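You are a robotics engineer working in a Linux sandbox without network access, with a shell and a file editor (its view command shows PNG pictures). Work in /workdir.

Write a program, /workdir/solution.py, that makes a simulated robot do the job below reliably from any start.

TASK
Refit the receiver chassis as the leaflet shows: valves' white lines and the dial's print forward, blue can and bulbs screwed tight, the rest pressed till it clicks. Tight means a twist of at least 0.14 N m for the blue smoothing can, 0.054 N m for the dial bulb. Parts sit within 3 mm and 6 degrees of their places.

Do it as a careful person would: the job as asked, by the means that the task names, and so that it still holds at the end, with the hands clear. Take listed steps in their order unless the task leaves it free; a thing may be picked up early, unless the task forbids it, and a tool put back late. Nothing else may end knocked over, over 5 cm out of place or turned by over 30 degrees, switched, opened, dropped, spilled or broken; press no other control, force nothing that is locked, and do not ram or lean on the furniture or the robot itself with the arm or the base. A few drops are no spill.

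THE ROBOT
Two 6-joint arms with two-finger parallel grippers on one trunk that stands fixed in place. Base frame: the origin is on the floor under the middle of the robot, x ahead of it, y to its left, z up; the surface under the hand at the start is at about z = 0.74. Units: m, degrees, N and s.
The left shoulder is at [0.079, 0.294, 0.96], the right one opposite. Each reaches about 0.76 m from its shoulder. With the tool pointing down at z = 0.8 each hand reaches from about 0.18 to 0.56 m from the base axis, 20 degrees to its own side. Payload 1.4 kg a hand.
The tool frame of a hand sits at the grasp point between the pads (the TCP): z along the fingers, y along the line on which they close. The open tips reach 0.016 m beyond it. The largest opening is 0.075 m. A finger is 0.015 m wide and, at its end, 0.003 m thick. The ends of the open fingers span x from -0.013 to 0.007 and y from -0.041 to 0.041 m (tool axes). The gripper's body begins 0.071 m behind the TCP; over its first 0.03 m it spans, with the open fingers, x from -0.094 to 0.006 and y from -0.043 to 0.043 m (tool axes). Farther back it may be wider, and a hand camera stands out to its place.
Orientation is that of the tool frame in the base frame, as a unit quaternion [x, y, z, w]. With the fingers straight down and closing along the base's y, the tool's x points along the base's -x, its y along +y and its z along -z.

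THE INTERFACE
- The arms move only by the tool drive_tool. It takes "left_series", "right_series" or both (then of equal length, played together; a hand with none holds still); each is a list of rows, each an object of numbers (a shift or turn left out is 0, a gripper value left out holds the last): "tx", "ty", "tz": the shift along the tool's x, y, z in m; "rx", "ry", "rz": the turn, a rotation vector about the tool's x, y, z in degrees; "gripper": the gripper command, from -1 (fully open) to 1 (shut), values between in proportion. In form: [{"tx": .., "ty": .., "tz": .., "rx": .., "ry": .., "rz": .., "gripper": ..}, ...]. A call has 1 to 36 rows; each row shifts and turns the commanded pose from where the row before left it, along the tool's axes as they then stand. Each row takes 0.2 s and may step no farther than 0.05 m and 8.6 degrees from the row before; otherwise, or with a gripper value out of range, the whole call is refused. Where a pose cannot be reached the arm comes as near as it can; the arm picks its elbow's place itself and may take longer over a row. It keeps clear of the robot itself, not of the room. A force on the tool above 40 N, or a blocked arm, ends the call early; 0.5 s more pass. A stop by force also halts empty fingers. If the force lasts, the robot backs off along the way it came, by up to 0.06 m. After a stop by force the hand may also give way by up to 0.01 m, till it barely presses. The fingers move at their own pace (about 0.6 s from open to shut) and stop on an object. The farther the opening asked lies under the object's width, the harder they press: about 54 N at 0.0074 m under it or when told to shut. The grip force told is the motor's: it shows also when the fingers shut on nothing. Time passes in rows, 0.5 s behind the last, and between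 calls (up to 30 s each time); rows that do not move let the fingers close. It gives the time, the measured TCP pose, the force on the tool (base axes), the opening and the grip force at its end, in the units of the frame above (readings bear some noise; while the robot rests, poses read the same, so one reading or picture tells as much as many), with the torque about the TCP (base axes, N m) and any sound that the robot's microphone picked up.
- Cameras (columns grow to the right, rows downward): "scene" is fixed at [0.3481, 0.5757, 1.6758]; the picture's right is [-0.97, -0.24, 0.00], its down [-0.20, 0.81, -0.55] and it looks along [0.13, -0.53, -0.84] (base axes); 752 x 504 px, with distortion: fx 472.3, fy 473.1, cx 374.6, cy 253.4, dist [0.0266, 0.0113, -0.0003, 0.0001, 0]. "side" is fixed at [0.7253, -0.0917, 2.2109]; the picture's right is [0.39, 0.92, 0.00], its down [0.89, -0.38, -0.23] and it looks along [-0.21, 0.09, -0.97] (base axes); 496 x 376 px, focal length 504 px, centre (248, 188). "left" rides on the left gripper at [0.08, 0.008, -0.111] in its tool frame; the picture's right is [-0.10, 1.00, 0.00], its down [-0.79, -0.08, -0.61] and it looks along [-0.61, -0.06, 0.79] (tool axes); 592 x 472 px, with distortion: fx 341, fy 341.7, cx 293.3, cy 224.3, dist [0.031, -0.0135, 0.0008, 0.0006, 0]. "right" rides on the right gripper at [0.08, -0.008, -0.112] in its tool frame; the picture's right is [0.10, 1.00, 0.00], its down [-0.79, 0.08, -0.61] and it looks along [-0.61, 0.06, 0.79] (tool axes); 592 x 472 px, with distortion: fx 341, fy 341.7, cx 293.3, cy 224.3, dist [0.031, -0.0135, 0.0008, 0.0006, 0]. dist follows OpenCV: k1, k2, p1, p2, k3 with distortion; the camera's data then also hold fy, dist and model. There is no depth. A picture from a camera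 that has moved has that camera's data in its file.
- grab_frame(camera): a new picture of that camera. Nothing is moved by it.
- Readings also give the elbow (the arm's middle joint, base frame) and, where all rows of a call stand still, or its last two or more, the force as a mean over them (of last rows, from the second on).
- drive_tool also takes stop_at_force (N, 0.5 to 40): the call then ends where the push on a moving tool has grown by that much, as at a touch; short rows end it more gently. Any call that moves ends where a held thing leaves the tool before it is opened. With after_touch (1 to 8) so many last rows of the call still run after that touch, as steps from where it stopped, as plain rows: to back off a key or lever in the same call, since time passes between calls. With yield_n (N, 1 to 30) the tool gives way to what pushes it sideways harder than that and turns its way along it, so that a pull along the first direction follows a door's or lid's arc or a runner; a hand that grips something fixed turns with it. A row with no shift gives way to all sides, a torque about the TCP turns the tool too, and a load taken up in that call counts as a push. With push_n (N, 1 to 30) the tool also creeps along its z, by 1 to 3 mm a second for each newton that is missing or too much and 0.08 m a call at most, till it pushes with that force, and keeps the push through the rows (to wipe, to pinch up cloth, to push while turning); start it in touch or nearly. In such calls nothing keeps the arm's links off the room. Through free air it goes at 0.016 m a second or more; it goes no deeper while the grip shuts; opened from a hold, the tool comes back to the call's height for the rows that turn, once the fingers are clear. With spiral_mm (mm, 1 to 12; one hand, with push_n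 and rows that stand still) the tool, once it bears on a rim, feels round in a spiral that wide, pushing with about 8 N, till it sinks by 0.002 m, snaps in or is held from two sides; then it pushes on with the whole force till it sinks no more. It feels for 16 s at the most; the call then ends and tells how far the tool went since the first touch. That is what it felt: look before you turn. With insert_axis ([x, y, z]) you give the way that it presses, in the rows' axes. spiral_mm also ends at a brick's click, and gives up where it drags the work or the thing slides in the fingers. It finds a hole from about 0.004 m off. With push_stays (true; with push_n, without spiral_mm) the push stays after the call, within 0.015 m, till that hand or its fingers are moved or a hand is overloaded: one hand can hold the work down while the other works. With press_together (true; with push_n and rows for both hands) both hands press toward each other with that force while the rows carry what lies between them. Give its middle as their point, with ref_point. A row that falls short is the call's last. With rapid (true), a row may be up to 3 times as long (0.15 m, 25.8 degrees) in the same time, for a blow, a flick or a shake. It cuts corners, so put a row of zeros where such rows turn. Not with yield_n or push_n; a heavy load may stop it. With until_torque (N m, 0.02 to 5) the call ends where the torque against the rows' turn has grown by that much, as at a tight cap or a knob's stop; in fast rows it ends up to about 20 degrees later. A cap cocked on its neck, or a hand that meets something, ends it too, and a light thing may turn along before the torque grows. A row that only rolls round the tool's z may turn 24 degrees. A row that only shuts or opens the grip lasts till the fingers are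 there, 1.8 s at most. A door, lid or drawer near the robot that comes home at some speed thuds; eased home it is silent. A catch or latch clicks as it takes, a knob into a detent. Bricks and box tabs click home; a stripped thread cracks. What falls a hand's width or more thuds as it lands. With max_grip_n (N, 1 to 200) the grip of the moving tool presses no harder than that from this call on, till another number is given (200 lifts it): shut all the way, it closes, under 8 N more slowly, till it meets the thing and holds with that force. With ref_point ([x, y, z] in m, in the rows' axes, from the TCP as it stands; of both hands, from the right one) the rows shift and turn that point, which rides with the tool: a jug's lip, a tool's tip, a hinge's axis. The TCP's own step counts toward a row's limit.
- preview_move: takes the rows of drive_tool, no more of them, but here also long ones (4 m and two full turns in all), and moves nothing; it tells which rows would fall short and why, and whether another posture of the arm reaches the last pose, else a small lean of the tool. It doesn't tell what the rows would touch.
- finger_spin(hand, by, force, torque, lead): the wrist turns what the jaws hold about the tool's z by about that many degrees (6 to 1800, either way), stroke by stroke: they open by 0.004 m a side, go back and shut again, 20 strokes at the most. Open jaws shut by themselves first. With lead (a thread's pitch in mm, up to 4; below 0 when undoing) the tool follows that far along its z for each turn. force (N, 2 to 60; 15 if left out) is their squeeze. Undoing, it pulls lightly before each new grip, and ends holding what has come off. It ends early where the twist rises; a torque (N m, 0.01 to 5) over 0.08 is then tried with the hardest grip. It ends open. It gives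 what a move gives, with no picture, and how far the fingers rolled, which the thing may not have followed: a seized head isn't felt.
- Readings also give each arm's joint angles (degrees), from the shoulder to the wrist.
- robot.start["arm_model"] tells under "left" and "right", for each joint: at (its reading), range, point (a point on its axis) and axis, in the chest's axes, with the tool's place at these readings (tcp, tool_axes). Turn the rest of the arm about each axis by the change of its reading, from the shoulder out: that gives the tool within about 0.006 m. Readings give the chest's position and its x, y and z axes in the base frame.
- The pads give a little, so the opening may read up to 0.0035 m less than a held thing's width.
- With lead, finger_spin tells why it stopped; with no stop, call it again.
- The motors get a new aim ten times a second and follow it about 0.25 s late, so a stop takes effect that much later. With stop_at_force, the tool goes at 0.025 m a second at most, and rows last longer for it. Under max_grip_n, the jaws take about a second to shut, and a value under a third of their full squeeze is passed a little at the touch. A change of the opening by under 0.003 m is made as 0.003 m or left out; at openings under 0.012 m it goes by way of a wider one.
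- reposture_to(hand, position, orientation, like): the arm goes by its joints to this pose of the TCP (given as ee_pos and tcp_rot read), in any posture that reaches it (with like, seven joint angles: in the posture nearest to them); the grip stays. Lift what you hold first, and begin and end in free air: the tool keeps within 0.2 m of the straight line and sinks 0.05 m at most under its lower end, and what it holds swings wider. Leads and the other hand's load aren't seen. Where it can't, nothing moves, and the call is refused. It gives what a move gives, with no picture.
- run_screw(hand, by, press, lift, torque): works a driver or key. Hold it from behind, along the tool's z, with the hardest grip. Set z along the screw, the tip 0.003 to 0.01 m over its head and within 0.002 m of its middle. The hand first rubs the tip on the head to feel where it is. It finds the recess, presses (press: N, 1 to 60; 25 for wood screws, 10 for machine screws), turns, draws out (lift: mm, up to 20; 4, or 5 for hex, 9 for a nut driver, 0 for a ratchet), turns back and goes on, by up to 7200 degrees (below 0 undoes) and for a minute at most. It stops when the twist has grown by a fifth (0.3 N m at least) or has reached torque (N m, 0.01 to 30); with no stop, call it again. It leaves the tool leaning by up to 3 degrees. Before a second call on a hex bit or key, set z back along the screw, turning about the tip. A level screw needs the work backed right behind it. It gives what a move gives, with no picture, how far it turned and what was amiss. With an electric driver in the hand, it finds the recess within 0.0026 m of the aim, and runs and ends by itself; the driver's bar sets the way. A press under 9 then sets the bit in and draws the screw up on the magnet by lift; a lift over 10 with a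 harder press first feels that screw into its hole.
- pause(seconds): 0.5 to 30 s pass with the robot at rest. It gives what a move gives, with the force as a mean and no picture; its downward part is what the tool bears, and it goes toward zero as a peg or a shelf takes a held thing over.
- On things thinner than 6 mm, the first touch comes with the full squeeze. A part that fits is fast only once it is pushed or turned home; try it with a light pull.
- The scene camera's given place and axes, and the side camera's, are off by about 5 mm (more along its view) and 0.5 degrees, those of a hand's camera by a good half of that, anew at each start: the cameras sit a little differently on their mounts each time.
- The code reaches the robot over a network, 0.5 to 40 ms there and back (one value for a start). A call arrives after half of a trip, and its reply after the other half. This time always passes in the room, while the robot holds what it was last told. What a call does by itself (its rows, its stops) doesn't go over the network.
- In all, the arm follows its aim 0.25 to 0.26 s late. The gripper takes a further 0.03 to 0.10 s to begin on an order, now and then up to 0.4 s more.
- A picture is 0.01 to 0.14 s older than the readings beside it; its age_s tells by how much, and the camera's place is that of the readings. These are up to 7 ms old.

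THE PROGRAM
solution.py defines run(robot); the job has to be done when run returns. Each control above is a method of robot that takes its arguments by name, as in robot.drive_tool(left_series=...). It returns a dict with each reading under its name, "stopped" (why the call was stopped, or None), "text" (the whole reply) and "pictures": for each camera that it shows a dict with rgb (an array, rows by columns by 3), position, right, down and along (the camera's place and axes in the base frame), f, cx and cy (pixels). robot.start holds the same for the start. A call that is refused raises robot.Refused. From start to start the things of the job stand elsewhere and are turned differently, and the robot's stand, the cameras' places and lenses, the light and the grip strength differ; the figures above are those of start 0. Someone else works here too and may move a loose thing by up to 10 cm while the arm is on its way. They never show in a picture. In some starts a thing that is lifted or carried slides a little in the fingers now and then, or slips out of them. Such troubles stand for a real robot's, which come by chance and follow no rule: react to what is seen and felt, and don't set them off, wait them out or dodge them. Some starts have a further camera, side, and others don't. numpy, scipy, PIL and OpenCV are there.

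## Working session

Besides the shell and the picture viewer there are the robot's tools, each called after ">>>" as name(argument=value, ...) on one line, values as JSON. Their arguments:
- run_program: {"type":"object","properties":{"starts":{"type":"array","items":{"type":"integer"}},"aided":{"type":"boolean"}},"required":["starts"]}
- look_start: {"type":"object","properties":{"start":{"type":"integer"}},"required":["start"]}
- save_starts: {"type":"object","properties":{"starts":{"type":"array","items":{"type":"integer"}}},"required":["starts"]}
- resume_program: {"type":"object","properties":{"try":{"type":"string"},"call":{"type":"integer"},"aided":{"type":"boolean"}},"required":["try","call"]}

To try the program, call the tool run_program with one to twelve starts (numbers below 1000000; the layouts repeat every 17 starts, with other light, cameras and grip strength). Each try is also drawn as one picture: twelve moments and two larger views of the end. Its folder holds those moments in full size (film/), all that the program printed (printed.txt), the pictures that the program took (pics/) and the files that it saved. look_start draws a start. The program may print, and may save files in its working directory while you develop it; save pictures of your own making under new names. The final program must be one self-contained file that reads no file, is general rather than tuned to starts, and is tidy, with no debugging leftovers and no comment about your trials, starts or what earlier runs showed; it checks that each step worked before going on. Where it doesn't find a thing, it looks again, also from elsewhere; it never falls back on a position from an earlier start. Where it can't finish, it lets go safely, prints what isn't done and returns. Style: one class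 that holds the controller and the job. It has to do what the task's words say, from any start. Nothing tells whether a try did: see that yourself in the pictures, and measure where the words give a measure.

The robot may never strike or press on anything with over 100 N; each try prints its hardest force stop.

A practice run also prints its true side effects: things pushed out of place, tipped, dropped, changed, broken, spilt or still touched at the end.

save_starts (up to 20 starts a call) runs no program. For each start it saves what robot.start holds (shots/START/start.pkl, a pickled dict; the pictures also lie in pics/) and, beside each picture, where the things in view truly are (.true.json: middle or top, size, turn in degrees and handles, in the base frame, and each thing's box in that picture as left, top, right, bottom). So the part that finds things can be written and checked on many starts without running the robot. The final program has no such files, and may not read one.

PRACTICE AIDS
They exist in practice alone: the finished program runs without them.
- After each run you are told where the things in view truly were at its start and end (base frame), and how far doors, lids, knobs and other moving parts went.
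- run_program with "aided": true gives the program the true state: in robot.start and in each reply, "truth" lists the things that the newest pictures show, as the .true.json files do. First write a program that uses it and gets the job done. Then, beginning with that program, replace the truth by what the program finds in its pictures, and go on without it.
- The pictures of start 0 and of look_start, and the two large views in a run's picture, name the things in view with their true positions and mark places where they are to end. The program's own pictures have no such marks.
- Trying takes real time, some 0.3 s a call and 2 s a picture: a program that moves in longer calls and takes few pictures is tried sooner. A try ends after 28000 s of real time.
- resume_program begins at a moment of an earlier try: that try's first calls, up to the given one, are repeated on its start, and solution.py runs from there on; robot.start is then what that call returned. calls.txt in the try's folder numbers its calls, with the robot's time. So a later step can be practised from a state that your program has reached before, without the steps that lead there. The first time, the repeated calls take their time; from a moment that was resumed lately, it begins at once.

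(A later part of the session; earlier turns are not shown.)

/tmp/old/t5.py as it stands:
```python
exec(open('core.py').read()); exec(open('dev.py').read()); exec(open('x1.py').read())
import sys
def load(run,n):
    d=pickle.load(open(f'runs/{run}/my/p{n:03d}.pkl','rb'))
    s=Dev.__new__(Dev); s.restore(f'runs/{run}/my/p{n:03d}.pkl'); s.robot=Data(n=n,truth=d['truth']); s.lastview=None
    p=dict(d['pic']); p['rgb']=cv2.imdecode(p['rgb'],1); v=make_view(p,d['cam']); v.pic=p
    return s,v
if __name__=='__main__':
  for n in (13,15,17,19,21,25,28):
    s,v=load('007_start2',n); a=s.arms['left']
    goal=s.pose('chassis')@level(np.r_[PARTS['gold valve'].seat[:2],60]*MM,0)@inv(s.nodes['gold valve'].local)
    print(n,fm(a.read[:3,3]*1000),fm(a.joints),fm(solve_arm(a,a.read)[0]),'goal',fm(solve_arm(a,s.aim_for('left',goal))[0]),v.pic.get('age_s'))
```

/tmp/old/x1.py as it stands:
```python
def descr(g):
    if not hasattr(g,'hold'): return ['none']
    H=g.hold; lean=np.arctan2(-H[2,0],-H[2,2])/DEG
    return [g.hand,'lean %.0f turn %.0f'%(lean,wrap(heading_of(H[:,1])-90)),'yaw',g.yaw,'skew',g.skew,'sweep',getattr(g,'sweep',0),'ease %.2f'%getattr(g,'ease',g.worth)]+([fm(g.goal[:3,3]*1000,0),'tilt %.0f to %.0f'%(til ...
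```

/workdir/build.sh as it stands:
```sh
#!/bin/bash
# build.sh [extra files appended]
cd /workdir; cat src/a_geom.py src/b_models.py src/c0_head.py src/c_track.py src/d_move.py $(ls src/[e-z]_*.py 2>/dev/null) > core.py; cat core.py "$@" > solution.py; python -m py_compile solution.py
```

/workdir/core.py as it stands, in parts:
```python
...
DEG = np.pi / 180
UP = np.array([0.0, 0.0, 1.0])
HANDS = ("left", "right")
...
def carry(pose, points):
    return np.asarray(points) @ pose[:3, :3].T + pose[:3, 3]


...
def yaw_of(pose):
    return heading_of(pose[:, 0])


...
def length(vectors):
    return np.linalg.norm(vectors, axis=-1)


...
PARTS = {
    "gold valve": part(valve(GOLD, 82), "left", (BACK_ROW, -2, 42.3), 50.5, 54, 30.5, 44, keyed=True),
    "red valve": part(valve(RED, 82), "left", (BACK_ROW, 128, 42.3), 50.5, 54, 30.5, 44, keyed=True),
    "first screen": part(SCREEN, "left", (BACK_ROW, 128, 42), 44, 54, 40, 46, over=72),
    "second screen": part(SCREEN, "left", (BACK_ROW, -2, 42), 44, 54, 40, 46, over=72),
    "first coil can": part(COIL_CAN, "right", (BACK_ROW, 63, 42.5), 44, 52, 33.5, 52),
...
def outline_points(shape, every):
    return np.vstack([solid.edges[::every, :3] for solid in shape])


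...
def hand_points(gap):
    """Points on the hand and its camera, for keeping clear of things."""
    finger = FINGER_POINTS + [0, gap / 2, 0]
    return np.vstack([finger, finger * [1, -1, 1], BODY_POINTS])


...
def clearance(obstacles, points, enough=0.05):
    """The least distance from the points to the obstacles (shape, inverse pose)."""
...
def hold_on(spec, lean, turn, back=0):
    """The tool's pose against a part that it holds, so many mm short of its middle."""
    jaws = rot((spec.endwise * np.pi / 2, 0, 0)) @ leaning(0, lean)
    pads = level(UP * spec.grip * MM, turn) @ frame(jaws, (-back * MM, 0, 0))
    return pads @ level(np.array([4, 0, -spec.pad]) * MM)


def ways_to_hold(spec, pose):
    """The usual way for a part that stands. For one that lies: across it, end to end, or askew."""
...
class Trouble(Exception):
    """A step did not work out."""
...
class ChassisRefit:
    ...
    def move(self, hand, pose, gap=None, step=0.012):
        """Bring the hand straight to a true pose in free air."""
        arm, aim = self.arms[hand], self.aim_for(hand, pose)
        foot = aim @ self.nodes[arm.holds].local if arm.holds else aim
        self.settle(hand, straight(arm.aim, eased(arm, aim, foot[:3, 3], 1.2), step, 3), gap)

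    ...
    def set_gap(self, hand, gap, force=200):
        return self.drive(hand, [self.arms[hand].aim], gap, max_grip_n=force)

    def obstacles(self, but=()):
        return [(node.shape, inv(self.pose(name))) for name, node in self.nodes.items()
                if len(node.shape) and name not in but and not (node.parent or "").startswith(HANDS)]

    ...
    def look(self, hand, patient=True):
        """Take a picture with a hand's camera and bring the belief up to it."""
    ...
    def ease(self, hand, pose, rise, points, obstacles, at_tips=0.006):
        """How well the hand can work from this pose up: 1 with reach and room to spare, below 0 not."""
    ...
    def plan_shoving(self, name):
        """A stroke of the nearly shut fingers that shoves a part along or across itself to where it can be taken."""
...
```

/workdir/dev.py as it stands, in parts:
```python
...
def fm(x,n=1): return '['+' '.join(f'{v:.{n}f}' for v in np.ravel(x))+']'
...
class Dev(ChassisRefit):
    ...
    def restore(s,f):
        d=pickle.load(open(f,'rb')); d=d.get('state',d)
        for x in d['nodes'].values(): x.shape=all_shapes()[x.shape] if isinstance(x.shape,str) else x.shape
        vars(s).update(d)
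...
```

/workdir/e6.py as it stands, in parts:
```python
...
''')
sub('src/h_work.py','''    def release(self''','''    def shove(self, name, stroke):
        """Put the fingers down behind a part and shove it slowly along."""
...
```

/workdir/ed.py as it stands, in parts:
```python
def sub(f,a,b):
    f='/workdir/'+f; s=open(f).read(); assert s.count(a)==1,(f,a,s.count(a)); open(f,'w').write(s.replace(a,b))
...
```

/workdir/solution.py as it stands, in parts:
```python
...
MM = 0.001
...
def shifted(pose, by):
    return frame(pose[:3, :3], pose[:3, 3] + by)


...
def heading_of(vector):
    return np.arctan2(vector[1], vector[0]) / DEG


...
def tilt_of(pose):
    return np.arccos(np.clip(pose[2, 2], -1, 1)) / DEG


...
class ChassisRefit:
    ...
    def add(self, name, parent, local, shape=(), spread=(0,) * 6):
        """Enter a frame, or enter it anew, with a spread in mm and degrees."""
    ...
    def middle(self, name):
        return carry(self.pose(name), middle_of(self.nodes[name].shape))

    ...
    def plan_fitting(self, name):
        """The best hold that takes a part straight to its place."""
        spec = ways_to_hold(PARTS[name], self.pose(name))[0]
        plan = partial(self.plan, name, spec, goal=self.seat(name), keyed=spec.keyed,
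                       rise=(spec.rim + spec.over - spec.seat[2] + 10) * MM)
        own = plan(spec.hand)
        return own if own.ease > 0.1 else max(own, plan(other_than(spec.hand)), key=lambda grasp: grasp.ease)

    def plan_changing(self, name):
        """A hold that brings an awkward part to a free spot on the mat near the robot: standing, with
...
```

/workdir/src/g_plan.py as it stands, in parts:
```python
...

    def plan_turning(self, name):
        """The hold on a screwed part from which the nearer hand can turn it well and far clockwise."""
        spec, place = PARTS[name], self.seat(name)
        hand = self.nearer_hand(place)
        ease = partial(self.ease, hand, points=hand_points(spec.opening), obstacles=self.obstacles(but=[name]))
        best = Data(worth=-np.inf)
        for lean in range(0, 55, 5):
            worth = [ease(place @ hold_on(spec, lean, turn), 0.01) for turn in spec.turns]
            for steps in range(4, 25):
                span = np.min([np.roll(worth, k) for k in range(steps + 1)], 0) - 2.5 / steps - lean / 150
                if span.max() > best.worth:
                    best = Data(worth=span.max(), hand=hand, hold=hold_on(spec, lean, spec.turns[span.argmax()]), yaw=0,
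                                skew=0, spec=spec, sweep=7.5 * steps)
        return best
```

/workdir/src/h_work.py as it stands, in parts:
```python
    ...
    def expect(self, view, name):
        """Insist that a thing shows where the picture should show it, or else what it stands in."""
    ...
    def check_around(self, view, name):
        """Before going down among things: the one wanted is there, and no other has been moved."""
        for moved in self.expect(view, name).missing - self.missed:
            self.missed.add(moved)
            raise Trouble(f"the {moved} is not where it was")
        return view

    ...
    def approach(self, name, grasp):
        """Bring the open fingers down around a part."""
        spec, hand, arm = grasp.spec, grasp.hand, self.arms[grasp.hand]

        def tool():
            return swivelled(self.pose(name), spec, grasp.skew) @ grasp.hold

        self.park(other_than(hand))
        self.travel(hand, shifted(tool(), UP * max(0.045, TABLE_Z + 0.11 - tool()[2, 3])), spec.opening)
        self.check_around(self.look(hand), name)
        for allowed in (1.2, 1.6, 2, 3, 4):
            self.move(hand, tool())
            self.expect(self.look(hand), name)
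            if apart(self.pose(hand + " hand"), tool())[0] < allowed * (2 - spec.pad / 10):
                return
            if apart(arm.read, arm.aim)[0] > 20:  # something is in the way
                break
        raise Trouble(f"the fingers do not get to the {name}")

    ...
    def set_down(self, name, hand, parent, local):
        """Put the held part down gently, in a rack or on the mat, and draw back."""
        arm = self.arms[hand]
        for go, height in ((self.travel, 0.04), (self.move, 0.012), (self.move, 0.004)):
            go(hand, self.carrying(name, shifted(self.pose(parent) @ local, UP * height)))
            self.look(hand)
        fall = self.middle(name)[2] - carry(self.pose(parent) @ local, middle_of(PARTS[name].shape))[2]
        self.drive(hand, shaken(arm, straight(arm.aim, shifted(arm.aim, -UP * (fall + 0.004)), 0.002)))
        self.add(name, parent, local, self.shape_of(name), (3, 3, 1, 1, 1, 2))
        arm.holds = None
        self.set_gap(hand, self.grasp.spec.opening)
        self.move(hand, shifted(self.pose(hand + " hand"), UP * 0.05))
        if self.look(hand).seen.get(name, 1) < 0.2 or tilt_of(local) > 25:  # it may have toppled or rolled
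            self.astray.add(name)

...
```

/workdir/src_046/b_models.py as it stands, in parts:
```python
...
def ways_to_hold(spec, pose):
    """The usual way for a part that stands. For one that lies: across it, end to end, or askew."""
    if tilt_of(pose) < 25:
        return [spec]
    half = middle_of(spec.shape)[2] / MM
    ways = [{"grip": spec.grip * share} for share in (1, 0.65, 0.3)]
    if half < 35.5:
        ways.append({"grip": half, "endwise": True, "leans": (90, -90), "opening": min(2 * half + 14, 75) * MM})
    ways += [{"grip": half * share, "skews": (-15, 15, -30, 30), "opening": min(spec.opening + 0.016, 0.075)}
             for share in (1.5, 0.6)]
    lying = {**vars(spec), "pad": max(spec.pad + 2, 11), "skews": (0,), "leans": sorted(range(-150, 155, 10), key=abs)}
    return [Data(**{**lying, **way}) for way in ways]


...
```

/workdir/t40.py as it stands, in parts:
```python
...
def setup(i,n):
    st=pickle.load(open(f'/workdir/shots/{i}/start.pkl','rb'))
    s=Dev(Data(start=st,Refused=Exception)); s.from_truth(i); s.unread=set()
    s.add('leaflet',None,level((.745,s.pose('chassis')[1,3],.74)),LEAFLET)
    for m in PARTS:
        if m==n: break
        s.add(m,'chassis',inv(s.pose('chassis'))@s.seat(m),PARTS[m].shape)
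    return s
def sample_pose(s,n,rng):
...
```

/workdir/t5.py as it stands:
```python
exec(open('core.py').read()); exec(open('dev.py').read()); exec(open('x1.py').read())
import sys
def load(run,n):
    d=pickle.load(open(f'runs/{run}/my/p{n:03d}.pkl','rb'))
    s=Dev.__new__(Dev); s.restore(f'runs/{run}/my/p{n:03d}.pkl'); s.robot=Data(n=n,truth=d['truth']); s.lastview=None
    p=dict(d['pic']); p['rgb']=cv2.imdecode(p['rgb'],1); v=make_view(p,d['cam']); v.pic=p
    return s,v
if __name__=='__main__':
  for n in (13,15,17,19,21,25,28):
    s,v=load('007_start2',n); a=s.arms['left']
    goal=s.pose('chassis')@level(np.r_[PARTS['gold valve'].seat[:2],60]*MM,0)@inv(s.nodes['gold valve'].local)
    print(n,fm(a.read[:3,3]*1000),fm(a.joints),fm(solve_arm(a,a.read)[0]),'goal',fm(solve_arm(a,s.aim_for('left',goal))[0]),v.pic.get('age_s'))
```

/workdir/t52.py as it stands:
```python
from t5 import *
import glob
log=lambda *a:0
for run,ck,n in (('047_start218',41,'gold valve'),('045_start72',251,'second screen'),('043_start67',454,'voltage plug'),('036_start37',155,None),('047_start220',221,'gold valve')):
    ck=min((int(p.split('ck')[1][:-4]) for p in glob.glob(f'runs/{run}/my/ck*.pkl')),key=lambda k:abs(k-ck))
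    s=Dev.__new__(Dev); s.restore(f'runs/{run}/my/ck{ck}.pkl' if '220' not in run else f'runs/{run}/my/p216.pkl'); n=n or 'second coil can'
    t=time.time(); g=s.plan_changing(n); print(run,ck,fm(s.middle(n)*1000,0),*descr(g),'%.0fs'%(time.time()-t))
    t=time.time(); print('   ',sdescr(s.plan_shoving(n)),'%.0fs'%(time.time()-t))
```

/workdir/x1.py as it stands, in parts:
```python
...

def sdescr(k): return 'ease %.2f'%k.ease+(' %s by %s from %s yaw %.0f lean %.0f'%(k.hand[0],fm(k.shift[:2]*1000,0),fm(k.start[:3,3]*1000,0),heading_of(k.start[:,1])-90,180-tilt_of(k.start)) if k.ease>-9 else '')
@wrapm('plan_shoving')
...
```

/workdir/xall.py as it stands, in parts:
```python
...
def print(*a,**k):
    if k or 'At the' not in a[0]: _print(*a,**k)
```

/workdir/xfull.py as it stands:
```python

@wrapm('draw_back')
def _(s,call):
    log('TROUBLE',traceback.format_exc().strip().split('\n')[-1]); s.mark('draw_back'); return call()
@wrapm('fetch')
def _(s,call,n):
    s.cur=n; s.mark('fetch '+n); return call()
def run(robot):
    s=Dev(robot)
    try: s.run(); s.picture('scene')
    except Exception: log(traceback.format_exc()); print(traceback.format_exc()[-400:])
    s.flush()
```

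View /workdir/v/a.png

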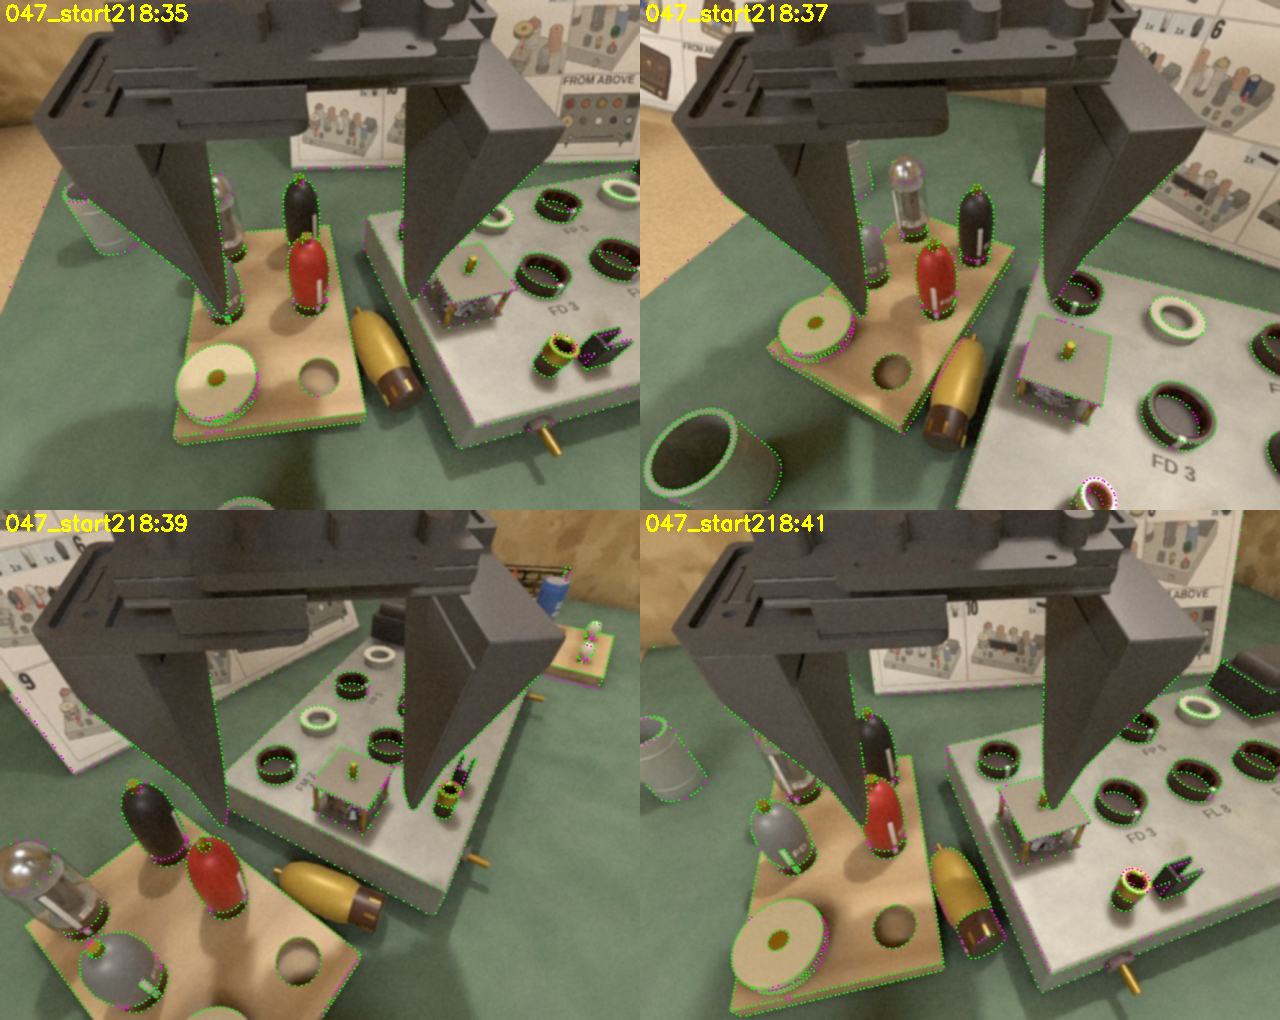

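```bash
cd /workdir && cat > t53.py <<'E'
from t5 import *
log=lambda *a:0
s=Dev.__new__(Dev); s.restore('runs/047_start218/my/ck41.pkl'); n='gold valve'
pose=s.pose(n); obs=s.obstacles(but=[n]); names=[m for m,x in s.nodes.items() if len(x.shape) and m!=n and not (x.parent or '').startswith(HANDS)]
print(fm(pose[:3,3]*1000),fm(pose[:3,2],2), yaw_of(s.pose('chassis')), yaw_of(s.pose('valve tray')))
body=carry(pose,outline_points(PARTS[n].shape,3))
for m,o in zip(names,obs):
    c=clearance([o],body)
    if c<.03: print(m,round(c*1000,1))
def why(tool,pts):
    tips=length(pts*[1,0,1])<.025; out=[]
    for m,o in zip(names,obs):
        a,b=clearance([o],carry(tool,pts[tips])),clearance([o],carry(tool,pts[~tips]))
        if min(a,b)<.004: out.append(f'{m}:{a*1000:.1f}/{b*1000:.1f}')
    return out
for opening in (.0445,.038,.034):
  pts=hand_points(opening)
  for grip in (8,13,28):
   for pad in (11,16):
    spec=Data(**{**vars(ways_to_hold(PARTS[n],pose)[0]),'grip':grip,'pad':pad})
    R=[]
    for lean in range(-150,155,10):
        for turn in spec.turns:
            tool=pose@hold_on(spec,lean,turn)
            if tool[2,2]>-.3: continue
            R.append((s.ease('left',tool,.04,pts,obs,.0025),lean,turn,tool))
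    e,lean,turn,tool=max(R,key=lambda r:r[0]); print(opening,grip,pad,'%.2f'%e,lean,turn,'roll %.0f'%(np.arcsin(tool[2,1])/DEG),why(tool,pts))
E
python t53.py
```

```text
[487.5 185.0 757.4] [0.99 0.10 -0.07] 0.32590700149476587 -6.833889004166987
bench -0.4
chassis 9.9
valve tray 0.9
red valve 20.3
0.0445 8 11 -0.35 -140 120.0 roll 60 ['bench:-0.1/-0.4', 'chassis:2.0/1.4', 'valve tray:2.0/23.1']
0.0445 8 16 -0.24 100 -22.5 roll -23 ['chassis:-0.4/15.4', 'valve tray:-0.5/16.1']
0.0445 13 11 -0.45 -140 120.0 roll 60 ['bench:-0.4/-0.5', 'chassis:2.5/1.6', 'valve tray:0.2/18.2', 'first screen:50.0/3.5']
0.0445 13 16 -0.32 140 -30.0 roll -30 ['bench:-0.2/20.3', 'chassis:-0.5/15.0', 'valve tray:-0.7/17.1']
0.0445 28 11 -0.57 90 7.5 roll 7 ['chassis:-7.2/-4.9', 'valve tray:-2.8/22.7', 'red valve:35.9/-10.8']
0.0445 28 16 -0.53 -150 120.0 roll 60 ['bench:-0.5/-0.5', 'chassis:2.5/0.1', 'valve tray:-3.2/12.4']
0.038 8 11 0.17 110 -22.5 roll -23 ['bench:2.6/31.1', 'chassis:0.5/14.8', 'valve tray:1.6/16.1']
0.038 8 16 0.84 110 -22.5 roll -23 ['chassis:2.2/19.1', 'valve tray:2.2/20.6']
0.038 13 11 0.28 120 -15.0 roll -15 ['bench:3.7/37.9', 'chassis:0.8/12.2', 'valve tray:2.0/22.9']
0.038 13 16 0.64 110 -15.0 roll -15 ['chassis:2.0/14.4', 'valve tray:1.7/24.9']
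0.038 28 11 -0.26 120 -7.5 roll -8 ['chassis:-0.2/7.3', 'valve tray:-0.6/26.1']
0.038 28 16 -0.04 130 -15.0 roll -15 ['chassis:2.1/12.3', 'valve tray:-0.0/24.2']
0.034 8 11 0.91 110 -15.0 roll -15 ['chassis:2.3/11.0', 'valve tray:3.4/21.2']
0.034 8 16 0.98 110 -15.0 roll -15 ['chassis:3.4/15.1']
0.034 13 11 0.98 120 -15.0 roll -15 ['chassis:2.7/13.0', 'valve tray:3.2/23.4']
0.034 13 16 0.98 110 -15.0 roll -15 ['chassis:3.9/15.1', 'valve tray:3.6/25.5']
0.034 28 11 0.20 120 -15.0 roll -15 ['bench:3.2/37.3', 'valve tray:0.6/22.3']
0.034 28 16 0.71 130 -15.0 roll -15 ['chassis:4.0/11.8', 'valve tray:1.8/24.5']
```

```bash
cd /workdir && cat > e7.py <<'E'
from ed import *
sub('src/b_models.py','''    ways = [{"grip": spec.grip * share} for share in (1, 0.65, 0.3)]
''','''    ways = [{"grip": spec.grip * share, "opening": opening}
            for opening in (spec.opening, (spec.width + 5) * MM) for share in (1, 0.65, 0.3)]
''')
E
python e7.py && ./build.sh && cp final_046.py solution.py && cat > t54.py <<'E'
# planner coverage for parts lying at random near their racks
from t40 import *
NAMES=['gold valve','first coil can','red valve','second coil can','black valve','blue can','glass valve','first screen','grey valve']
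for k in range(int(sys.argv[1]),int(sys.argv[2])):
    rng=np.random.default_rng(k); n=NAMES[k%len(NAMES)]; s=setup(k%17,n)
    X=sample_pose(s,n,rng); s.add(n,None,X,PARTS[n].shape); out=[k,n[:9],fm(s.middle(n)[:2]*1000,0),'%d'%heading_of(X[:,2])]; t=time.time()
    for _ in range(5):
        g=s.plan_fitting(n)
        if g.ease>.1: out+=['| FIT',g.hand[0],'%.2f'%g.ease]; break
        g=s.plan_changing(n)
        if g.ease<=.15:
            k_=s.plan_shoving(n)
            if k_.ease>=max(g.ease+.1,-.3):
                out+=['| (%.2f) SHOVE'%g.ease,sdescr(k_)]; s.nodes[n].local=shifted(s.nodes[n].local,k_.shift); continue
            if g.ease<-.2: out+=['| NO %.2f %.2f'%(g.ease,k_.ease)]; break
        out+=['|',g.hand[0],'END' if g.spec.endwise else 'g%d/%d'%(g.spec.grip,g.spec.opening*1000),'s%d'%g.skew if g.skew else '','%.2f'%g.ease,'t%d'%tilt_of(g.stopover)]; s.nodes[n].local=g.stopover
    else: out+=['| LOOP']
    print(*out,'%.0fs'%(time.time()-t),flush=True)
E
export OMP_NUM_THREADS=1 OPENBLAS_NUM_THREADS=1; (timeout 540 python t54.py 0 45 > v/c1.txt 2>&1 &  timeout 540 python t54.py 45 90 > v/c2.txt 2>&1; wait); cat v/c1.txt v/c2.txt | cut -c1-190
```

```text
0 gold valv [313 -5] -179 | r g44/44  0.91 t90 | FIT r 0.14 16s
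1 first coi [695 -217] -10 | r g52/47  0.53 t90 | FIT l 0.89 6s
2 red valve [329 369] 82 | FIT l 0.93 1s
3 second co [657 -411] -179 | r g52/47  0.54 t0 | FIT r 1.00 5s
4 black val [701 135] 0 | l g29/44  -0.18 t90 | FIT l 0.93 21s
5 blue can [452 -356] 5 | FIT r 0.99 0s
6 glass val [680 457] -47 | l g32/44  0.35 t90 | FIT l 0.93 20s
7 first scr [387 383] 99 | FIT l 0.91 1s
8 grey valv [449 207] -65 | l g26/44  0.41 t90 | FIT l 0.92 19s
9 gold valv [308 323] 37 | l g44/44  0.97 t90 | FIT r 0.89 11s
10 first coi [594 -364] -78 | r g33/47  0.75 t90 | FIT l 0.90 11s
11 red valve [326 424] 4 | l g44/44  0.98 t90 | r g44/44  0.90 t0 | l g44/44  0.87 t0 | FIT l 0.99 21s
12 second co [697 -245] 14 | r g49/63 s-15 0.45 t90 | FIT r 0.44 23s
13 black val [632 185] 147 | l g64/60 s15 0.90 t0 | FIT l 0.91 26s
14 blue can [231 -330] 17 | FIT r 0.97 1s
15 glass val [397 366] 101 | FIT l 0.90 1s
16 first scr [606 413] -146 | l g46/54  0.55 t0 | FIT l 1.00 5s
17 grey valv [396 148] -41 | FIT l 0.96 0s
18 gold valv [423 148] -78 | r g44/44  0.44 t0 | FIT r 0.90 12s
19 first coi [635 -298] -20 | r g52/47  0.84 t90 | FIT l 0.41 8s
20 red valve [371 185] 69 | FIT l 0.52 2s
21 second co [705 -381] 173 | FIT r 0.20 2s
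22 black val [526 331] 175 | l g46/35  0.65 t90 | FIT l 0.58 18s
23 blue can [306 -294] 127 | FIT r 0.88 2s
24 glass val [663 387] 26 | l g50/44  0.98 t90 | FIT l 0.87 4s
25 first scr [574 376] -102 | l g46/54  0.71 t90 | FIT l 0.51 11s
26 grey valv [383 -46] -155 | FIT l 0.88 1s
27 gold valv [401 297] 104 | l g44/44  0.91 t0 | l g44/44  0.93 t0 | FIT l 0.38 12s
28 first coi [461 -145] 37 | r g52/47  0.96 t90 | FIT l 0.90 11s
29 red valve [354 70] 47 | FIT l 0.91 1s
30 second co [722 -255] -146 | r g52/47  0.92 t0 | FIT r 1.00 4s
31 black val [562 342] 174 | l g46/35  0.39 t90 | FIT l 0.40 13s
32 blue can [607 -452] 170 | r g56/36  0.43 t90 | FIT r 0.87 13s
33 glass val [665 293] -104 | l g50/35  0.59 t90 | FIT l 0.84 17s
34 first scr [338 406] 103 | FIT l 0.91 1s
35 grey valv [576 374] -179 | l g40/44  0.92 t0 | FIT l 0.89 4s
36 gold valv [346 142] 141 | FIT r 0.45 3s
37 first coi [676 -324] -155 | r g33/47  0.65 t90 | FIT l 0.29 13s
38 red valve [709 201] -51 | l g61/60 s-15 -0.11 t90 | FIT r 0.89 25s
39 second co [476 -401] 104 | FIT r 0.87 1s
40 black val [752 328] -29 | l g29/44  0.32 t90 | FIT l 0.92 6s
41 blue can [576 -371] -58 | r g56/45  0.95 t90 | FIT r 0.99 5s
42 glass val [545 360] 153 | l g50/44  0.92 t0 | FIT l 0.60 4s
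43 first scr [458 356] -172 | l g29/54  0.92 t0 | FIT l 1.00 5s
44 grey valv [629 360] 128 | FIT l 0.32 2s
45 gold valv [299 231] -163 | l g44/44  0.96 t90 | FIT r 0.91 18s
46 first coi [702 -345] -149 | r g52/47  0.55 t0 | FIT r 0.51 6s
47 red valve [317 117] -64 | FIT l 0.80 1s
48 second co [595 -330] 130 | FIT r 0.38 1s
49 black val [673 428] -38 | l g46/44  0.94 t90 | FIT l 0.92 6s
50 blue can [358 -153] 52 | FIT r 0.97 1s
51 glass val [742 230] -101 | l g50/44  -0.04 t90 | FIT l 0.69 25s
52 first scr [382 408] 7 | FIT l 0.99 0s
53 grey valv [646 332] 179 | l g40/44  0.71 t0 | FIT l 0.90 6s
54 gold valv [371 214] -151 | l g44/44  0.92 t0 | FIT l 0.22 7s
55 first coi [641 -329] 91 | r g15/47  0.31 t90 | FIT l 0.28 23s
56 red valve [253 252] 93 | FIT l 0.88 2s
57 second co [777 -341] -123 | r g49/63 s-30 0.15 t0 | FIT r 1.00 20s
58 black val [619 340] -124 | l g46/44  0.94 t90 | FIT l 0.31 12s
59 blue can [444 -163] -137 | r g56/45  0.72 t90 | FIT r 0.68 14s
60 glass val [678 472] -38 | l g32/44  0.34 t90 | FIT l 0.87 11s
61 first scr [397 336] -23 | FIT l 0.97 0s
62 grey valv [453 134] 117 | l g40/44  0.91 t0 | FIT l 0.90 6s
63 gold valv [493 128] -64 | l g28/44  0.76 t90 | FIT r 0.89 20s
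64 first coi [625 -232] 102 | r END  0.39 t90 | FIT l 0.90 19s
65 red valve [660 408] -45 | l g44/44  0.94 t90 | FIT r 0.36 10s
66 second co [695 -374] -153 | r g52/47  0.72 t0 | FIT r 1.00 6s
67 black val [475 374] -44 | l g46/44  0.94 t90 | FIT l 0.92 7s
68 blue can [686 -237] -68 | r g56/36  0.12 t90 | FIT r 0.99 31s
69 glass val [627 297] 131 | l g32/44  0.92 t0 | l g50/44  0.92 t0 | FIT l 0.99 16s
70 first scr [738 310] -64 | l g13/45  0.40 t90 | FIT l 0.46 33s
71 grey valv [512 383] -44 | FIT l 0.71 1s
72 gold valv [381 225] -96 | FIT l 0.91 1s
73 first coi [629 -309] 80 | r g19/63 s30 -0.14 t90 | FIT r 0.94 46s
74 red valve [293 161] 143 | r g44/44  0.89 t90 | r g44/44  0.89 t0 | FIT l 0.91 18s
75 second co [588 -362] 116 | r g52/47  0.93 t90 | FIT l 0.29 12s
76 black val [490 417] 65 | FIT l 0.84 1s
77 blue can [678 -323] 112 | r g16/45  0.37 t90 | FIT r 0.88 14s
78 glass val [508 392] 25 | l g50/44  0.99 t90 | FIT l 0.88 4s
79 first scr [261 431] 42 | FIT l 0.99 0s
80 grey valv [364 211] -150 | FIT l 0.32 2s
81 gold valv [450 86] -61 | l g28/44  0.78 t90 | FIT r 0.89 18s
82 first coi [729 -167] -101 | r g52/47  -0.02 t0 | FIT r 0.97 24s
83 red valve [330 318] 22 | FIT l 0.98 0s
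84 second co [506 -348] -52 | r g52/47  0.95 t90 | FIT r 0.44 5s
85 black val [438 336] 165 | l g46/35  0.43 t90 | FIT r 0.91 18s
86 blue can [386 -277] 41 | FIT r 0.96 1s
87 glass val [748 228] -112 | l g50/44  -0.16 t0 | FIT l 0.51 21s
88 first scr [451 374] 67 | FIT l 0.94 0s
89 grey valv [532 351] 144 | l g40/44  0.92 t0 | FIT l 0.93 4s
```

```bash
cd /workdir && export OMP_NUM_THREADS=1; timeout 500 python t52.py; diff src_046/j_job.py src/j_job.py; diff src_046/g_plan.py src/g_plan.py | head -60
```

```text
047_start218 41 [528 189 755] left lean 120 turn -15 yaw 0.0 skew 0 sweep 0 ease 0.77 [291 78 755] tilt 90 to -44 14s
    ease -0.35 l by [-60 6] from [594 182 764] yaw -6 lean 40 1s
045_start72 251 [755 296 759] left lean -20 turn -165 yaw 217.5 skew 0 sweep 0 ease -0.11 [320 50 740] tilt 0 to 0 19s
    ease -2.00 l by [-74 -31] from [800 315 772] yaw 23 lean 0 1s
043_start67 454 [645 -351 751] right lean 120 turn -15 yaw 15.0 skew 0 sweep 0 ease 0.64 [311 -59 751] tilt 90 to 44 12s
    ease 0.02 r by [-40 3] from [683 -354 760] yaw -4 lean 40 3s
036_start37 155 [726 -446 757] right lean 110 turn -68 yaw 67.5 skew 0 sweep 0 ease -0.13 [296 -73 757] tilt 90 to 44 15s
    ease -2.00 r by [-80 89] from [750 -473 770] yaw -48 lean 0 0s
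047_start220 221 [322 47 755] right lean -50 turn -180 yaw 45.0 skew 0 sweep 0 ease 0.90 [320 50 740] tilt 0 to 0 2s
    ease 0.98 l by [14 -14] from [283 86 768] yaw -44 lean 0 1s
5,14c5,24
<         """Find a part and choose how to take it: straight to its place if that can be done."""
<         if name in self.astray or not self.known(name):
<             find = self.seek_in_stand if PARTS[name].shape is DIAL else self.hunt
<             find(name)
<         self.find_line(name)
<         if name not in self.unread:
<             grasp = self.plan_fitting(name)
<             if grasp.ease > (-0.3 if PARTS[name].shape is DIAL else 0.1):
<                 return grasp
<         return self.plan_changing(name)
---
>         """Find a part, make room for the fingers if need be, and choose how to take it."""
>         for _ in range(4):
>             if name in self.astray or not self.known(name):
>                 find = self.seek_in_stand if PARTS[name].shape is DIAL else self.hunt
>                 find(name)
>             self.find_line(name)
>             if name not in self.unread:
>                 grasp = self.plan_fitting(name)
>                 if grasp.ease > (-0.3 if PARTS[name].shape is DIAL else 0.1):
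>                     return grasp
>             grasp = self.plan_changing(name)
>             if grasp.ease > 0.15 or self.nodes[name].parent:
>                 break
>             stroke = self.plan_shoving(name)
>             if stroke.ease < max(grasp.ease + 0.1, -0.3):
>                 break
>             self.shove(name, stroke)
>         if grasp.ease < -0.2 or name in self.astray:
>             raise Trouble(f"the {name} lies where the fingers cannot take it")
>         return grasp
81c81
<         best = Data(ease=-np.inf)
---
>         best, nearer = Data(ease=-np.inf), self.nearer_hand(pose)
83,89c83,105
<             for goal in goals:
<                 grasp = self.plan(name, way, self.nearer_hand(pose), goal, keyed, 0.03)
<                 if grasp.ease > best.ease + 0.08:
<                     best, grasp.stopover = grasp, goal @ level((0, 0, 0), grasp.yaw)
<                 if best.ease > 0.3:
<                     return best
<                 if grasp.takeable < max(best.ease + 0.08, -0.2):
---
>             takeable = {nearer: 1, other_than(nearer): 1}
>             for goal, hand in itertools.product(goals, takeable):
>                 if best.ease < 0.3 and takeable[hand] > max(best.ease + 0.08, -0.2):
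>                     grasp = self.plan(name, way, hand, goal, keyed, 0.03)
>                     takeable[hand] = grasp.takeable
>                     if grasp.ease > best.ease + 0.08:
>                         best, grasp.stopover = grasp, goal @ level((0, 0, 0), grasp.yaw)
>         return best
> 
>     def plan_shoving(self, name):
>         """A stroke of the nearly shut fingers that shoves a part along or across itself to where it can be taken."""
>         pose, middle = self.pose(name), self.middle(name)
>         spec, hand, obstacles = ways_to_hold(PARTS[name], pose)[0], self.nearer_hand(pose), self.obstacles(but=[name])
>         best = Data(ease=-np.inf, hand=hand, gap=spec.width * MM / 3)
>         taking, shoving = (partial(self.ease, hand, rise=0.02, points=hand_points(gap), obstacles=obstacles,
>                                    at_tips=0.0025) for gap in (spec.opening, best.gap))
>         holds = [hold_on(spec, lean, turn) for lean in spec.leans[::3] for turn in (0, 180)]
>         body = carry(pose, outline_points(spec.shape, 6))
>         for heading in heading_of(pose[:, 2]) + np.add.outer((0, 90, 180, 270), (0, -12, 12)).ravel():
>             along = rot(heading * DEG * UP)[:, 0]
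>             behind = middle + along * ((body - middle) @ along).min()
>             for far in np.arange(0.02, 0.13, 0.02):
>                 if clearance(obstacles, body + along * far + 0.003 * UP) < -0.003:
91,92c107,114
<         if best.ease < -0.2:
<             raise Trouble(f"the {name} lies where the fingers cannot take it")
---
>                 then = max(taking(shifted(pose, along * far) @ hold) for hold in holds) - far
>                 for turn, lean in itertools.product((180, 0, 90, -90), (0, 20, 40, 60)):
>                     if then > max(best.ease + 0.05, 0.1):
>                         touch = frame(leaning(heading + turn, lean), behind) @ level((0, 0, -0.013))
>                         way = [shifted(touch, along * by) for by in np.linspace(-(14 + lean / 2) * MM, far, 6)]
>                         least = min(then, *map(shoving, way))
>                         if least > best.ease + 0.05:
>                             best.ease, best.start, best.end, best.shift = least, way[0], way[-1], along * far
```

```bash
cd /workdir && cat ed.py && cp src_046/j_job.py src/j_job.py && cp src_046/h_work.py src/h_work.py && cat > e8.py <<'E'
from ed import *
import re
t=open('src/g_plan.py').read()
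a=t.index('    def plan_shoving'); b=t.index('    def plan_turning')
open('src/g_plan.py','w').write(t[:a]+t[b:])
sub('src/g_plan.py','''grasp.yaw)
        return best

    def plan_turning''','''grasp.yaw)
        if best.ease < -0.2:
            raise Trouble(f"the {name} lies where the fingers cannot take it")
        return best

    def plan_turning''')
sub('src/h_work.py','''        self.check_around(self.look(hand), name)
        for allowed''','''        self.check_around(self.look(hand), name)
        if tilt_of(self.pose(name)) > 25:  # a fallen part may leave the fingers little room
            self.move(hand, shifted(tool(), UP * 0.022))
            self.expect(self.look(hand), name)
        for allowed''')
sub('src/h_work.py','''        self.set_gap(hand, self.grasp.spec.opening)
''','''        self.set_gap(hand, max(self.grasp.spec.opening, PARTS[name].opening))
''')
E
python e8.py && diff -r src_046 src; ./build.sh dev.py x1.py xfull.py
```

```text
def sub(f,a,b):
    f='/workdir/'+f; s=open(f).read(); assert s.count(a)==1,(f,a,s.count(a)); open(f,'w').write(s.replace(a,b))
def method(f,name,new):
    """replace a whole def (method or function) by new text"""
    import re
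    f='/workdir/'+f; s=open(f).read()
    m=re.search(r'^( *)def '+name+r'\(',s,re.M); assert m,name
    ind=m.group(1); rest=s[m.end():]
    e=re.search(r'\n\n+(?= {0,%d}[^ \n])'%len(ind),rest)
    end=m.end()+(e.start() if e else len(rest.rstrip('\n')))
    open(f,'w').write(s[:m.start()]+new.strip('\n')+s[end:])
diff -r src_046/b_models.py src/b_models.py
217c217,218
<     ways = [{"grip": spec.grip * share} for share in (1, 0.65, 0.3)]
---
>     ways = [{"grip": spec.grip * share, "opening": opening}
>             for opening in (spec.opening, (spec.width + 5) * MM) for share in (1, 0.65, 0.3)]
diff -r src_046/g_plan.py src/g_plan.py
81c81
<         best = Data(ease=-np.inf)
---
>         best, nearer = Data(ease=-np.inf), self.nearer_hand(pose)
83,90c83,89
<             for goal in goals:
<                 grasp = self.plan(name, way, self.nearer_hand(pose), goal, keyed, 0.03)
<                 if grasp.ease > best.ease + 0.08:
<                     best, grasp.stopover = grasp, goal @ level((0, 0, 0), grasp.yaw)
<                 if best.ease > 0.3:
<                     return best
<                 if grasp.takeable < max(best.ease + 0.08, -0.2):
<                     break
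---
>             takeable = {nearer: 1, other_than(nearer): 1}
>             for goal, hand in itertools.product(goals, takeable):
>                 if best.ease < 0.3 and takeable[hand] > max(best.ease + 0.08, -0.2):
>                     grasp = self.plan(name, way, hand, goal, keyed, 0.03)
>                     takeable[hand] = grasp.takeable
>                     if grasp.ease > best.ease + 0.08:
>                         best, grasp.stopover = grasp, goal @ level((0, 0, 0), grasp.yaw)
diff -r src_046/h_work.py src/h_work.py
39a40,42
>         if tilt_of(self.pose(name)) > 25:  # a fallen part may leave the fingers little room
>             self.move(hand, shifted(tool(), UP * 0.022))
>             self.expect(self.look(hand), name)
95c98
<         self.set_gap(hand, self.grasp.spec.opening)
---
>         self.set_gap(hand, max(self.grasp.spec.opening, PARTS[name].opening))
```

>>> run_program(starts=[218,220], aided=true)

```text
start 218: the program crashed; ended at 0 s after 0 calls; force stops 0; side effects: none; picture: runs/048_start218/film.png
truly, at the start (base frame, m): receiver chassis middle [0.534, 0.003, 0.784], turned -90.0 degrees; black dial glass middle [0.528, -0.386, 0.774], turned -161.0 degrees; red valve middle [0.576, 0.231, 0.787], turned -72.0 degrees; gold valve middle [0.512, 0.239, 0.787], turned -132.0 degrees; grey valve middle [0.584, 0.296, 0.783], turned -87.0 degrees; glass valve middle [0.647, 0.288, 0.792], turned -112.0 degrees; black valve middle [0.639, 0.223, 0.789], turned -57.0 degrees; cream tuning drum middle [0.52, 0.304, 0.758], turned -97.0 degrees; copper coil can middle [0.531, -0.237, 0.779], turned -92.0 degrees; silver valve screen middle [0.422, 0.293, 0.771], turned -71.0 degrees; copper coil can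 middle [0.529, -0.303, 0.779], turned -92.0 degrees; silver valve screen middle [0.709, 0.397, 0.771], turned -75.0 degrees; blue smoothing can middle [0.465, -0.302, 0.781], turned -92.0 degrees; green voltage plug middle [0.467, -0.236, 0.758], turned -92.0 degrees; dial bulb middle [0.403, -0.234, 0.761], turned -92.0 degrees; dial bulb middle [0.401, -0.3, 0.761], turned -92.0 degrees
truly, at the end (base frame, m): receiver chassis middle [0.534, 0.003, 0.784], turned -90.0 degrees; black dial glass middle [0.528, -0.386, 0.774], turned -161.0 degrees; red valve middle [0.576, 0.231, 0.787], turned -72.0 degrees; gold valve middle [0.512, 0.239, 0.787], turned -132.0 degrees; grey valve middle [0.584, 0.296, 0.783], turned -87.0 degrees; glass valve middle [0.647, 0.288, 0.792], turned -112.0 degrees; black valve middle [0.639, 0.223, 0.789], turned -57.0 degrees; cream tuning drum middle [0.52, 0.304, 0.758], turned -97.0 degrees; copper coil can middle [0.531, -0.237, 0.779], turned -92.0 degrees; silver valve screen middle [0.422, 0.293, 0.771], turned -71.0 degrees; copper coil can middle [0.529, -0.303, 0.779], turned -92.0 degrees; silver valve screen middle [0.709, 0.397, 0.771], turned -75.0 degrees; blue smoothing can middle [0.465, -0.302, 0.781], turned -92.0 degrees; green voltage plug middle [0.467, -0.236, 0.758], turned -92.0 degrees; dial bulb middle [0.403, -0.234, 0.761], turned -92.0 degrees; dial bulb middle [0.401, -0.3, 0.761], turned -92.0 degrees
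Traceback (most recent call last):
  File "solution.py", line 2054, in <module>
    @wrapm('plan_shoving')
     ~~~~~^^^^^^^^^^^^^^^^
  File "solution.py", line 2012, in deco
    g=getattr(Dev,name); setattr(Dev,name,lambda s,*a,**k:f(s,lambda:g(s,*a,**k),*a,**k))
AttributeError: type object 'Dev' has no attribute 'plan_shoving'. Did you mean: 'plan_changing'?

start 220: the program crashed; ended at 0 s after 0 calls; force stops 0; side effects: none; picture: runs/048_start220/film.png
truly, at the start (base frame, m): receiver chassis middle [0.559, 0.004, 0.784], turned -90.0 degrees; black dial glass middle [0.613, -0.404, 0.774], turned -154.0 degrees; red valve middle [0.493, 0.227, 0.787], turned -63.0 degrees; gold valve middle [0.429, 0.224, 0.787], turned -123.0 degrees; grey valve middle [0.49, 0.293, 0.783], turned -78.0 degrees; glass valve middle [0.554, 0.295, 0.792], turned -103.0 degrees; black valve middle [0.557, 0.229, 0.789], turned -48.0 degrees; cream tuning drum middle [0.426, 0.29, 0.758], turned -88.0 degrees; copper coil can middle [0.536, -0.221, 0.779], turned -88.0 degrees; silver valve screen middle [0.425, 0.381, 0.771], turned -105.0 degrees; copper coil can middle [0.537, -0.287, 0.779], turned -88.0 degrees; silver valve screen middle [0.626, 0.404, 0.771], turned -59.0 degrees; blue smoothing can middle [0.473, -0.289, 0.781], turned -88.0 degrees; green voltage plug middle [0.472, -0.223, 0.758], turned -88.0 degrees; dial bulb middle [0.408, -0.225, 0.761], turned -88.0 degrees; dial bulb middle [0.41, -0.291, 0.761], turned -88.0 degrees
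truly, at the end (base frame, m): receiver chassis middle [0.559, 0.004, 0.784], turned -90.0 degrees; black dial glass middle [0.613, -0.404, 0.774], turned -154.0 degrees; red valve middle [0.493, 0.227, 0.787], turned -63.0 degrees; gold valve middle [0.429, 0.224, 0.787], turned -123.0 degrees; grey valve middle [0.49, 0.293, 0.783], turned -78.0 degrees; glass valve middle [0.554, 0.295, 0.792], turned -103.0 degrees; black valve middle [0.557, 0.229, 0.789], turned -48.0 degrees; cream tuning drum middle [0.426, 0.29, 0.758], turned -88.0 degrees; copper coil can middle [0.536, -0.221, 0.779], turned -88.0 degrees; silver valve screen middle [0.425, 0.381, 0.771], turned -105.0 degrees; copper coil can middle [0.537, -0.287, 0.779], turned -88.0 degrees; silver valve screen middle [0.626, 0.404, 0.771], turned -59.0 degrees; blue smoothing can middle [0.473, -0.289, 0.781], turned -88.0 degrees; green voltage plug middle [0.472, -0.223, 0.758], turned -88.0 degrees; dial bulb middle [0.408, -0.225, 0.761], turned -88.0 degrees; dial bulb middle [0.41, -0.291, 0.761], turned -88.0 degrees
Traceback (most recent call last):
  File "solution.py", line 2054, in <module>
    @wrapm('plan_shoving')
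     ~~~~~^^^^^^^^^^^^^^^^
  File "solution.py", line 2012, in deco
    g=getattr(Dev,name); setattr(Dev,name,lambda s,*a,**k:f(s,lambda:g(s,*a,**k),*a,**k))
AttributeError: type object 'Dev' has no attribute 'plan_shoving'. Did you mean: 'plan_changing'?
```

```bash
cd /workdir && python - <<'E'
t=open('x1.py').read(); open('x1.py','w').write(t[:t.index('def sdescr')])
E
./build.sh dev.py x1.py xfull.py && python -c "import runpy; print('run' in runpy.run_path('solution.py'))"
```

```text
True
```

>>> run_program(starts=[218,220], aided=true)

```text
start 218: the program ran to its end; ended at 1492 s after 653 calls; force stops 0; side effects: none; picture: runs/049_start218/film.png
truly, at the start (base frame, m): receiver chassis middle [0.534, 0.003, 0.784], turned -90.0 degrees; black dial glass middle [0.528, -0.386, 0.774], turned -161.0 degrees; red valve middle [0.576, 0.231, 0.787], turned -72.0 degrees; gold valve middle [0.512, 0.239, 0.787], turned -132.0 degrees; grey valve middle [0.584, 0.296, 0.783], turned -87.0 degrees; glass valve middle [0.647, 0.288, 0.792], turned -112.0 degrees; black valve middle [0.639, 0.223, 0.789], turned -57.0 degrees; cream tuning drum middle [0.52, 0.304, 0.758], turned -97.0 degrees; copper coil can middle [0.531, -0.237, 0.779], turned -92.0 degrees; silver valve screen middle [0.422, 0.293, 0.771], turned -71.0 degrees; copper coil can middle [0.529, -0.303, 0.779], turned -92.0 degrees; silver valve screen middle [0.709, 0.397, 0.771], turned -75.0 degrees; blue smoothing can middle [0.465, -0.302, 0.781], turned -92.0 degrees; green voltage plug middle [0.467, -0.236, 0.758], turned -92.0 degrees; dial bulb middle [0.403, -0.234, 0.761], turned -92.0 degrees; dial bulb middle [0.401, -0.3, 0.761], turned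 -92.0 degrees
truly, at the end (base frame, m): receiver chassis middle [0.534, 0.003, 0.784], turned -90.0 degrees; black dial glass middle [0.47, 0.003, 0.81], turned -90.0 degrees; red valve middle [0.602, 0.131, 0.823], turned -90.0 degrees; gold valve middle [0.602, 0.001, 0.823], turned -91.0 degrees; grey valve middle [0.534, 0.065, 0.819], turned -89.0 degrees; glass valve middle [0.534, 0.001, 0.828], turned -90.0 degrees; black valve middle [0.534, -0.063, 0.825], turned -89.0 degrees; cream tuning drum middle [0.534, 0.131, 0.823], turned 23.0 degrees; copper coil can middle [0.602, 0.066, 0.816], turned -68.0 degrees; silver valve screen middle [0.602, 0.131, 0.813], turned -88.0 degrees; copper coil can middle [0.602, -0.064, 0.816], turned -68.0 degrees; silver valve screen middle [0.602, 0.001, 0.813], turned -112.0 degrees; blue smoothing can middle [0.534, -0.127, 0.818], turned 89.0 degrees; green voltage plug middle [0.472, -0.139, 0.796], turned -109.0 degrees; dial bulb middle [0.472, 0.105, 0.812], turned -61.0 degrees; dial bulb middle [0.472, -0.099, 0.812], turned -68.0 degrees
At the blue can: the blue can is not in the fingers.
At the blue can: the blue can is not in the fingers.
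At the blue can: the blue can is not where it was.
The chassis is refitted.

start 220: the program ran to its end; ended at 1266 s after 583 calls; force stops 0; side effects: none; picture: runs/049_start220/film.png
truly, at the start (base frame, m): receiver chassis middle [0.559, 0.004, 0.784], turned -90.0 degrees; black dial glass middle [0.613, -0.404, 0.774], turned -154.0 degrees; red valve middle [0.493, 0.227, 0.787], turned -63.0 degrees; gold valve middle [0.429, 0.224, 0.787], turned -123.0 degrees; grey valve middle [0.49, 0.293, 0.783], turned -78.0 degrees; glass valve middle [0.554, 0.295, 0.792], turned -103.0 degrees; black valve middle [0.557, 0.229, 0.789], turned -48.0 degrees; cream tuning drum middle [0.426, 0.29, 0.758], turned -88.0 degrees; copper coil can middle [0.536, -0.221, 0.779], turned -88.0 degrees; silver valve screen middle [0.425, 0.381, 0.771], turned -105.0 degrees; copper coil can middle [0.537, -0.287, 0.779], turned -88.0 degrees; silver valve screen middle [0.626, 0.404, 0.771], turned -59.0 degrees; blue smoothing can middle [0.473, -0.289, 0.781], turned -88.0 degrees; green voltage plug middle [0.472, -0.223, 0.758], turned -88.0 degrees; dial bulb middle [0.408, -0.225, 0.761], turned -88.0 degrees; dial bulb middle [0.41, -0.291, 0.761], turned -88.0 degrees
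truly, at the end (base frame, m): receiver chassis middle [0.559, 0.004, 0.784], turned -90.0 degrees; black dial glass middle [0.495, 0.005, 0.81], turned -90.0 degrees; red valve middle [0.627, 0.132, 0.823], turned -91.0 degrees; gold valve middle [0.627, 0.002, 0.823], turned -90.0 degrees; grey valve middle [0.559, 0.066, 0.819], turned -90.0 degrees; glass valve middle [0.559, 0.002, 0.828], turned -90.0 degrees; black valve middle [0.559, -0.062, 0.825], turned -90.0 degrees; cream tuning drum middle [0.559, 0.132, 0.823], turned -98.0 degrees; copper coil can middle [0.627, 0.067, 0.816], turned -61.0 degrees; silver valve screen middle [0.627, 0.132, 0.813], turned -135.0 degrees; copper coil can middle [0.627, -0.063, 0.816], turned -68.0 degrees; silver valve screen middle [0.627, 0.002, 0.813], turned -98.0 degrees; blue smoothing can middle [0.559, -0.126, 0.818], turned -75.0 degrees; green voltage plug middle [0.497, -0.138, 0.796], turned -91.0 degrees; dial bulb middle [0.497, 0.106, 0.812], turned -53.0 degrees; dial bulb middle [0.497, -0.098, 0.812], turned -68.0 degrees
The chassis is refitted.
```

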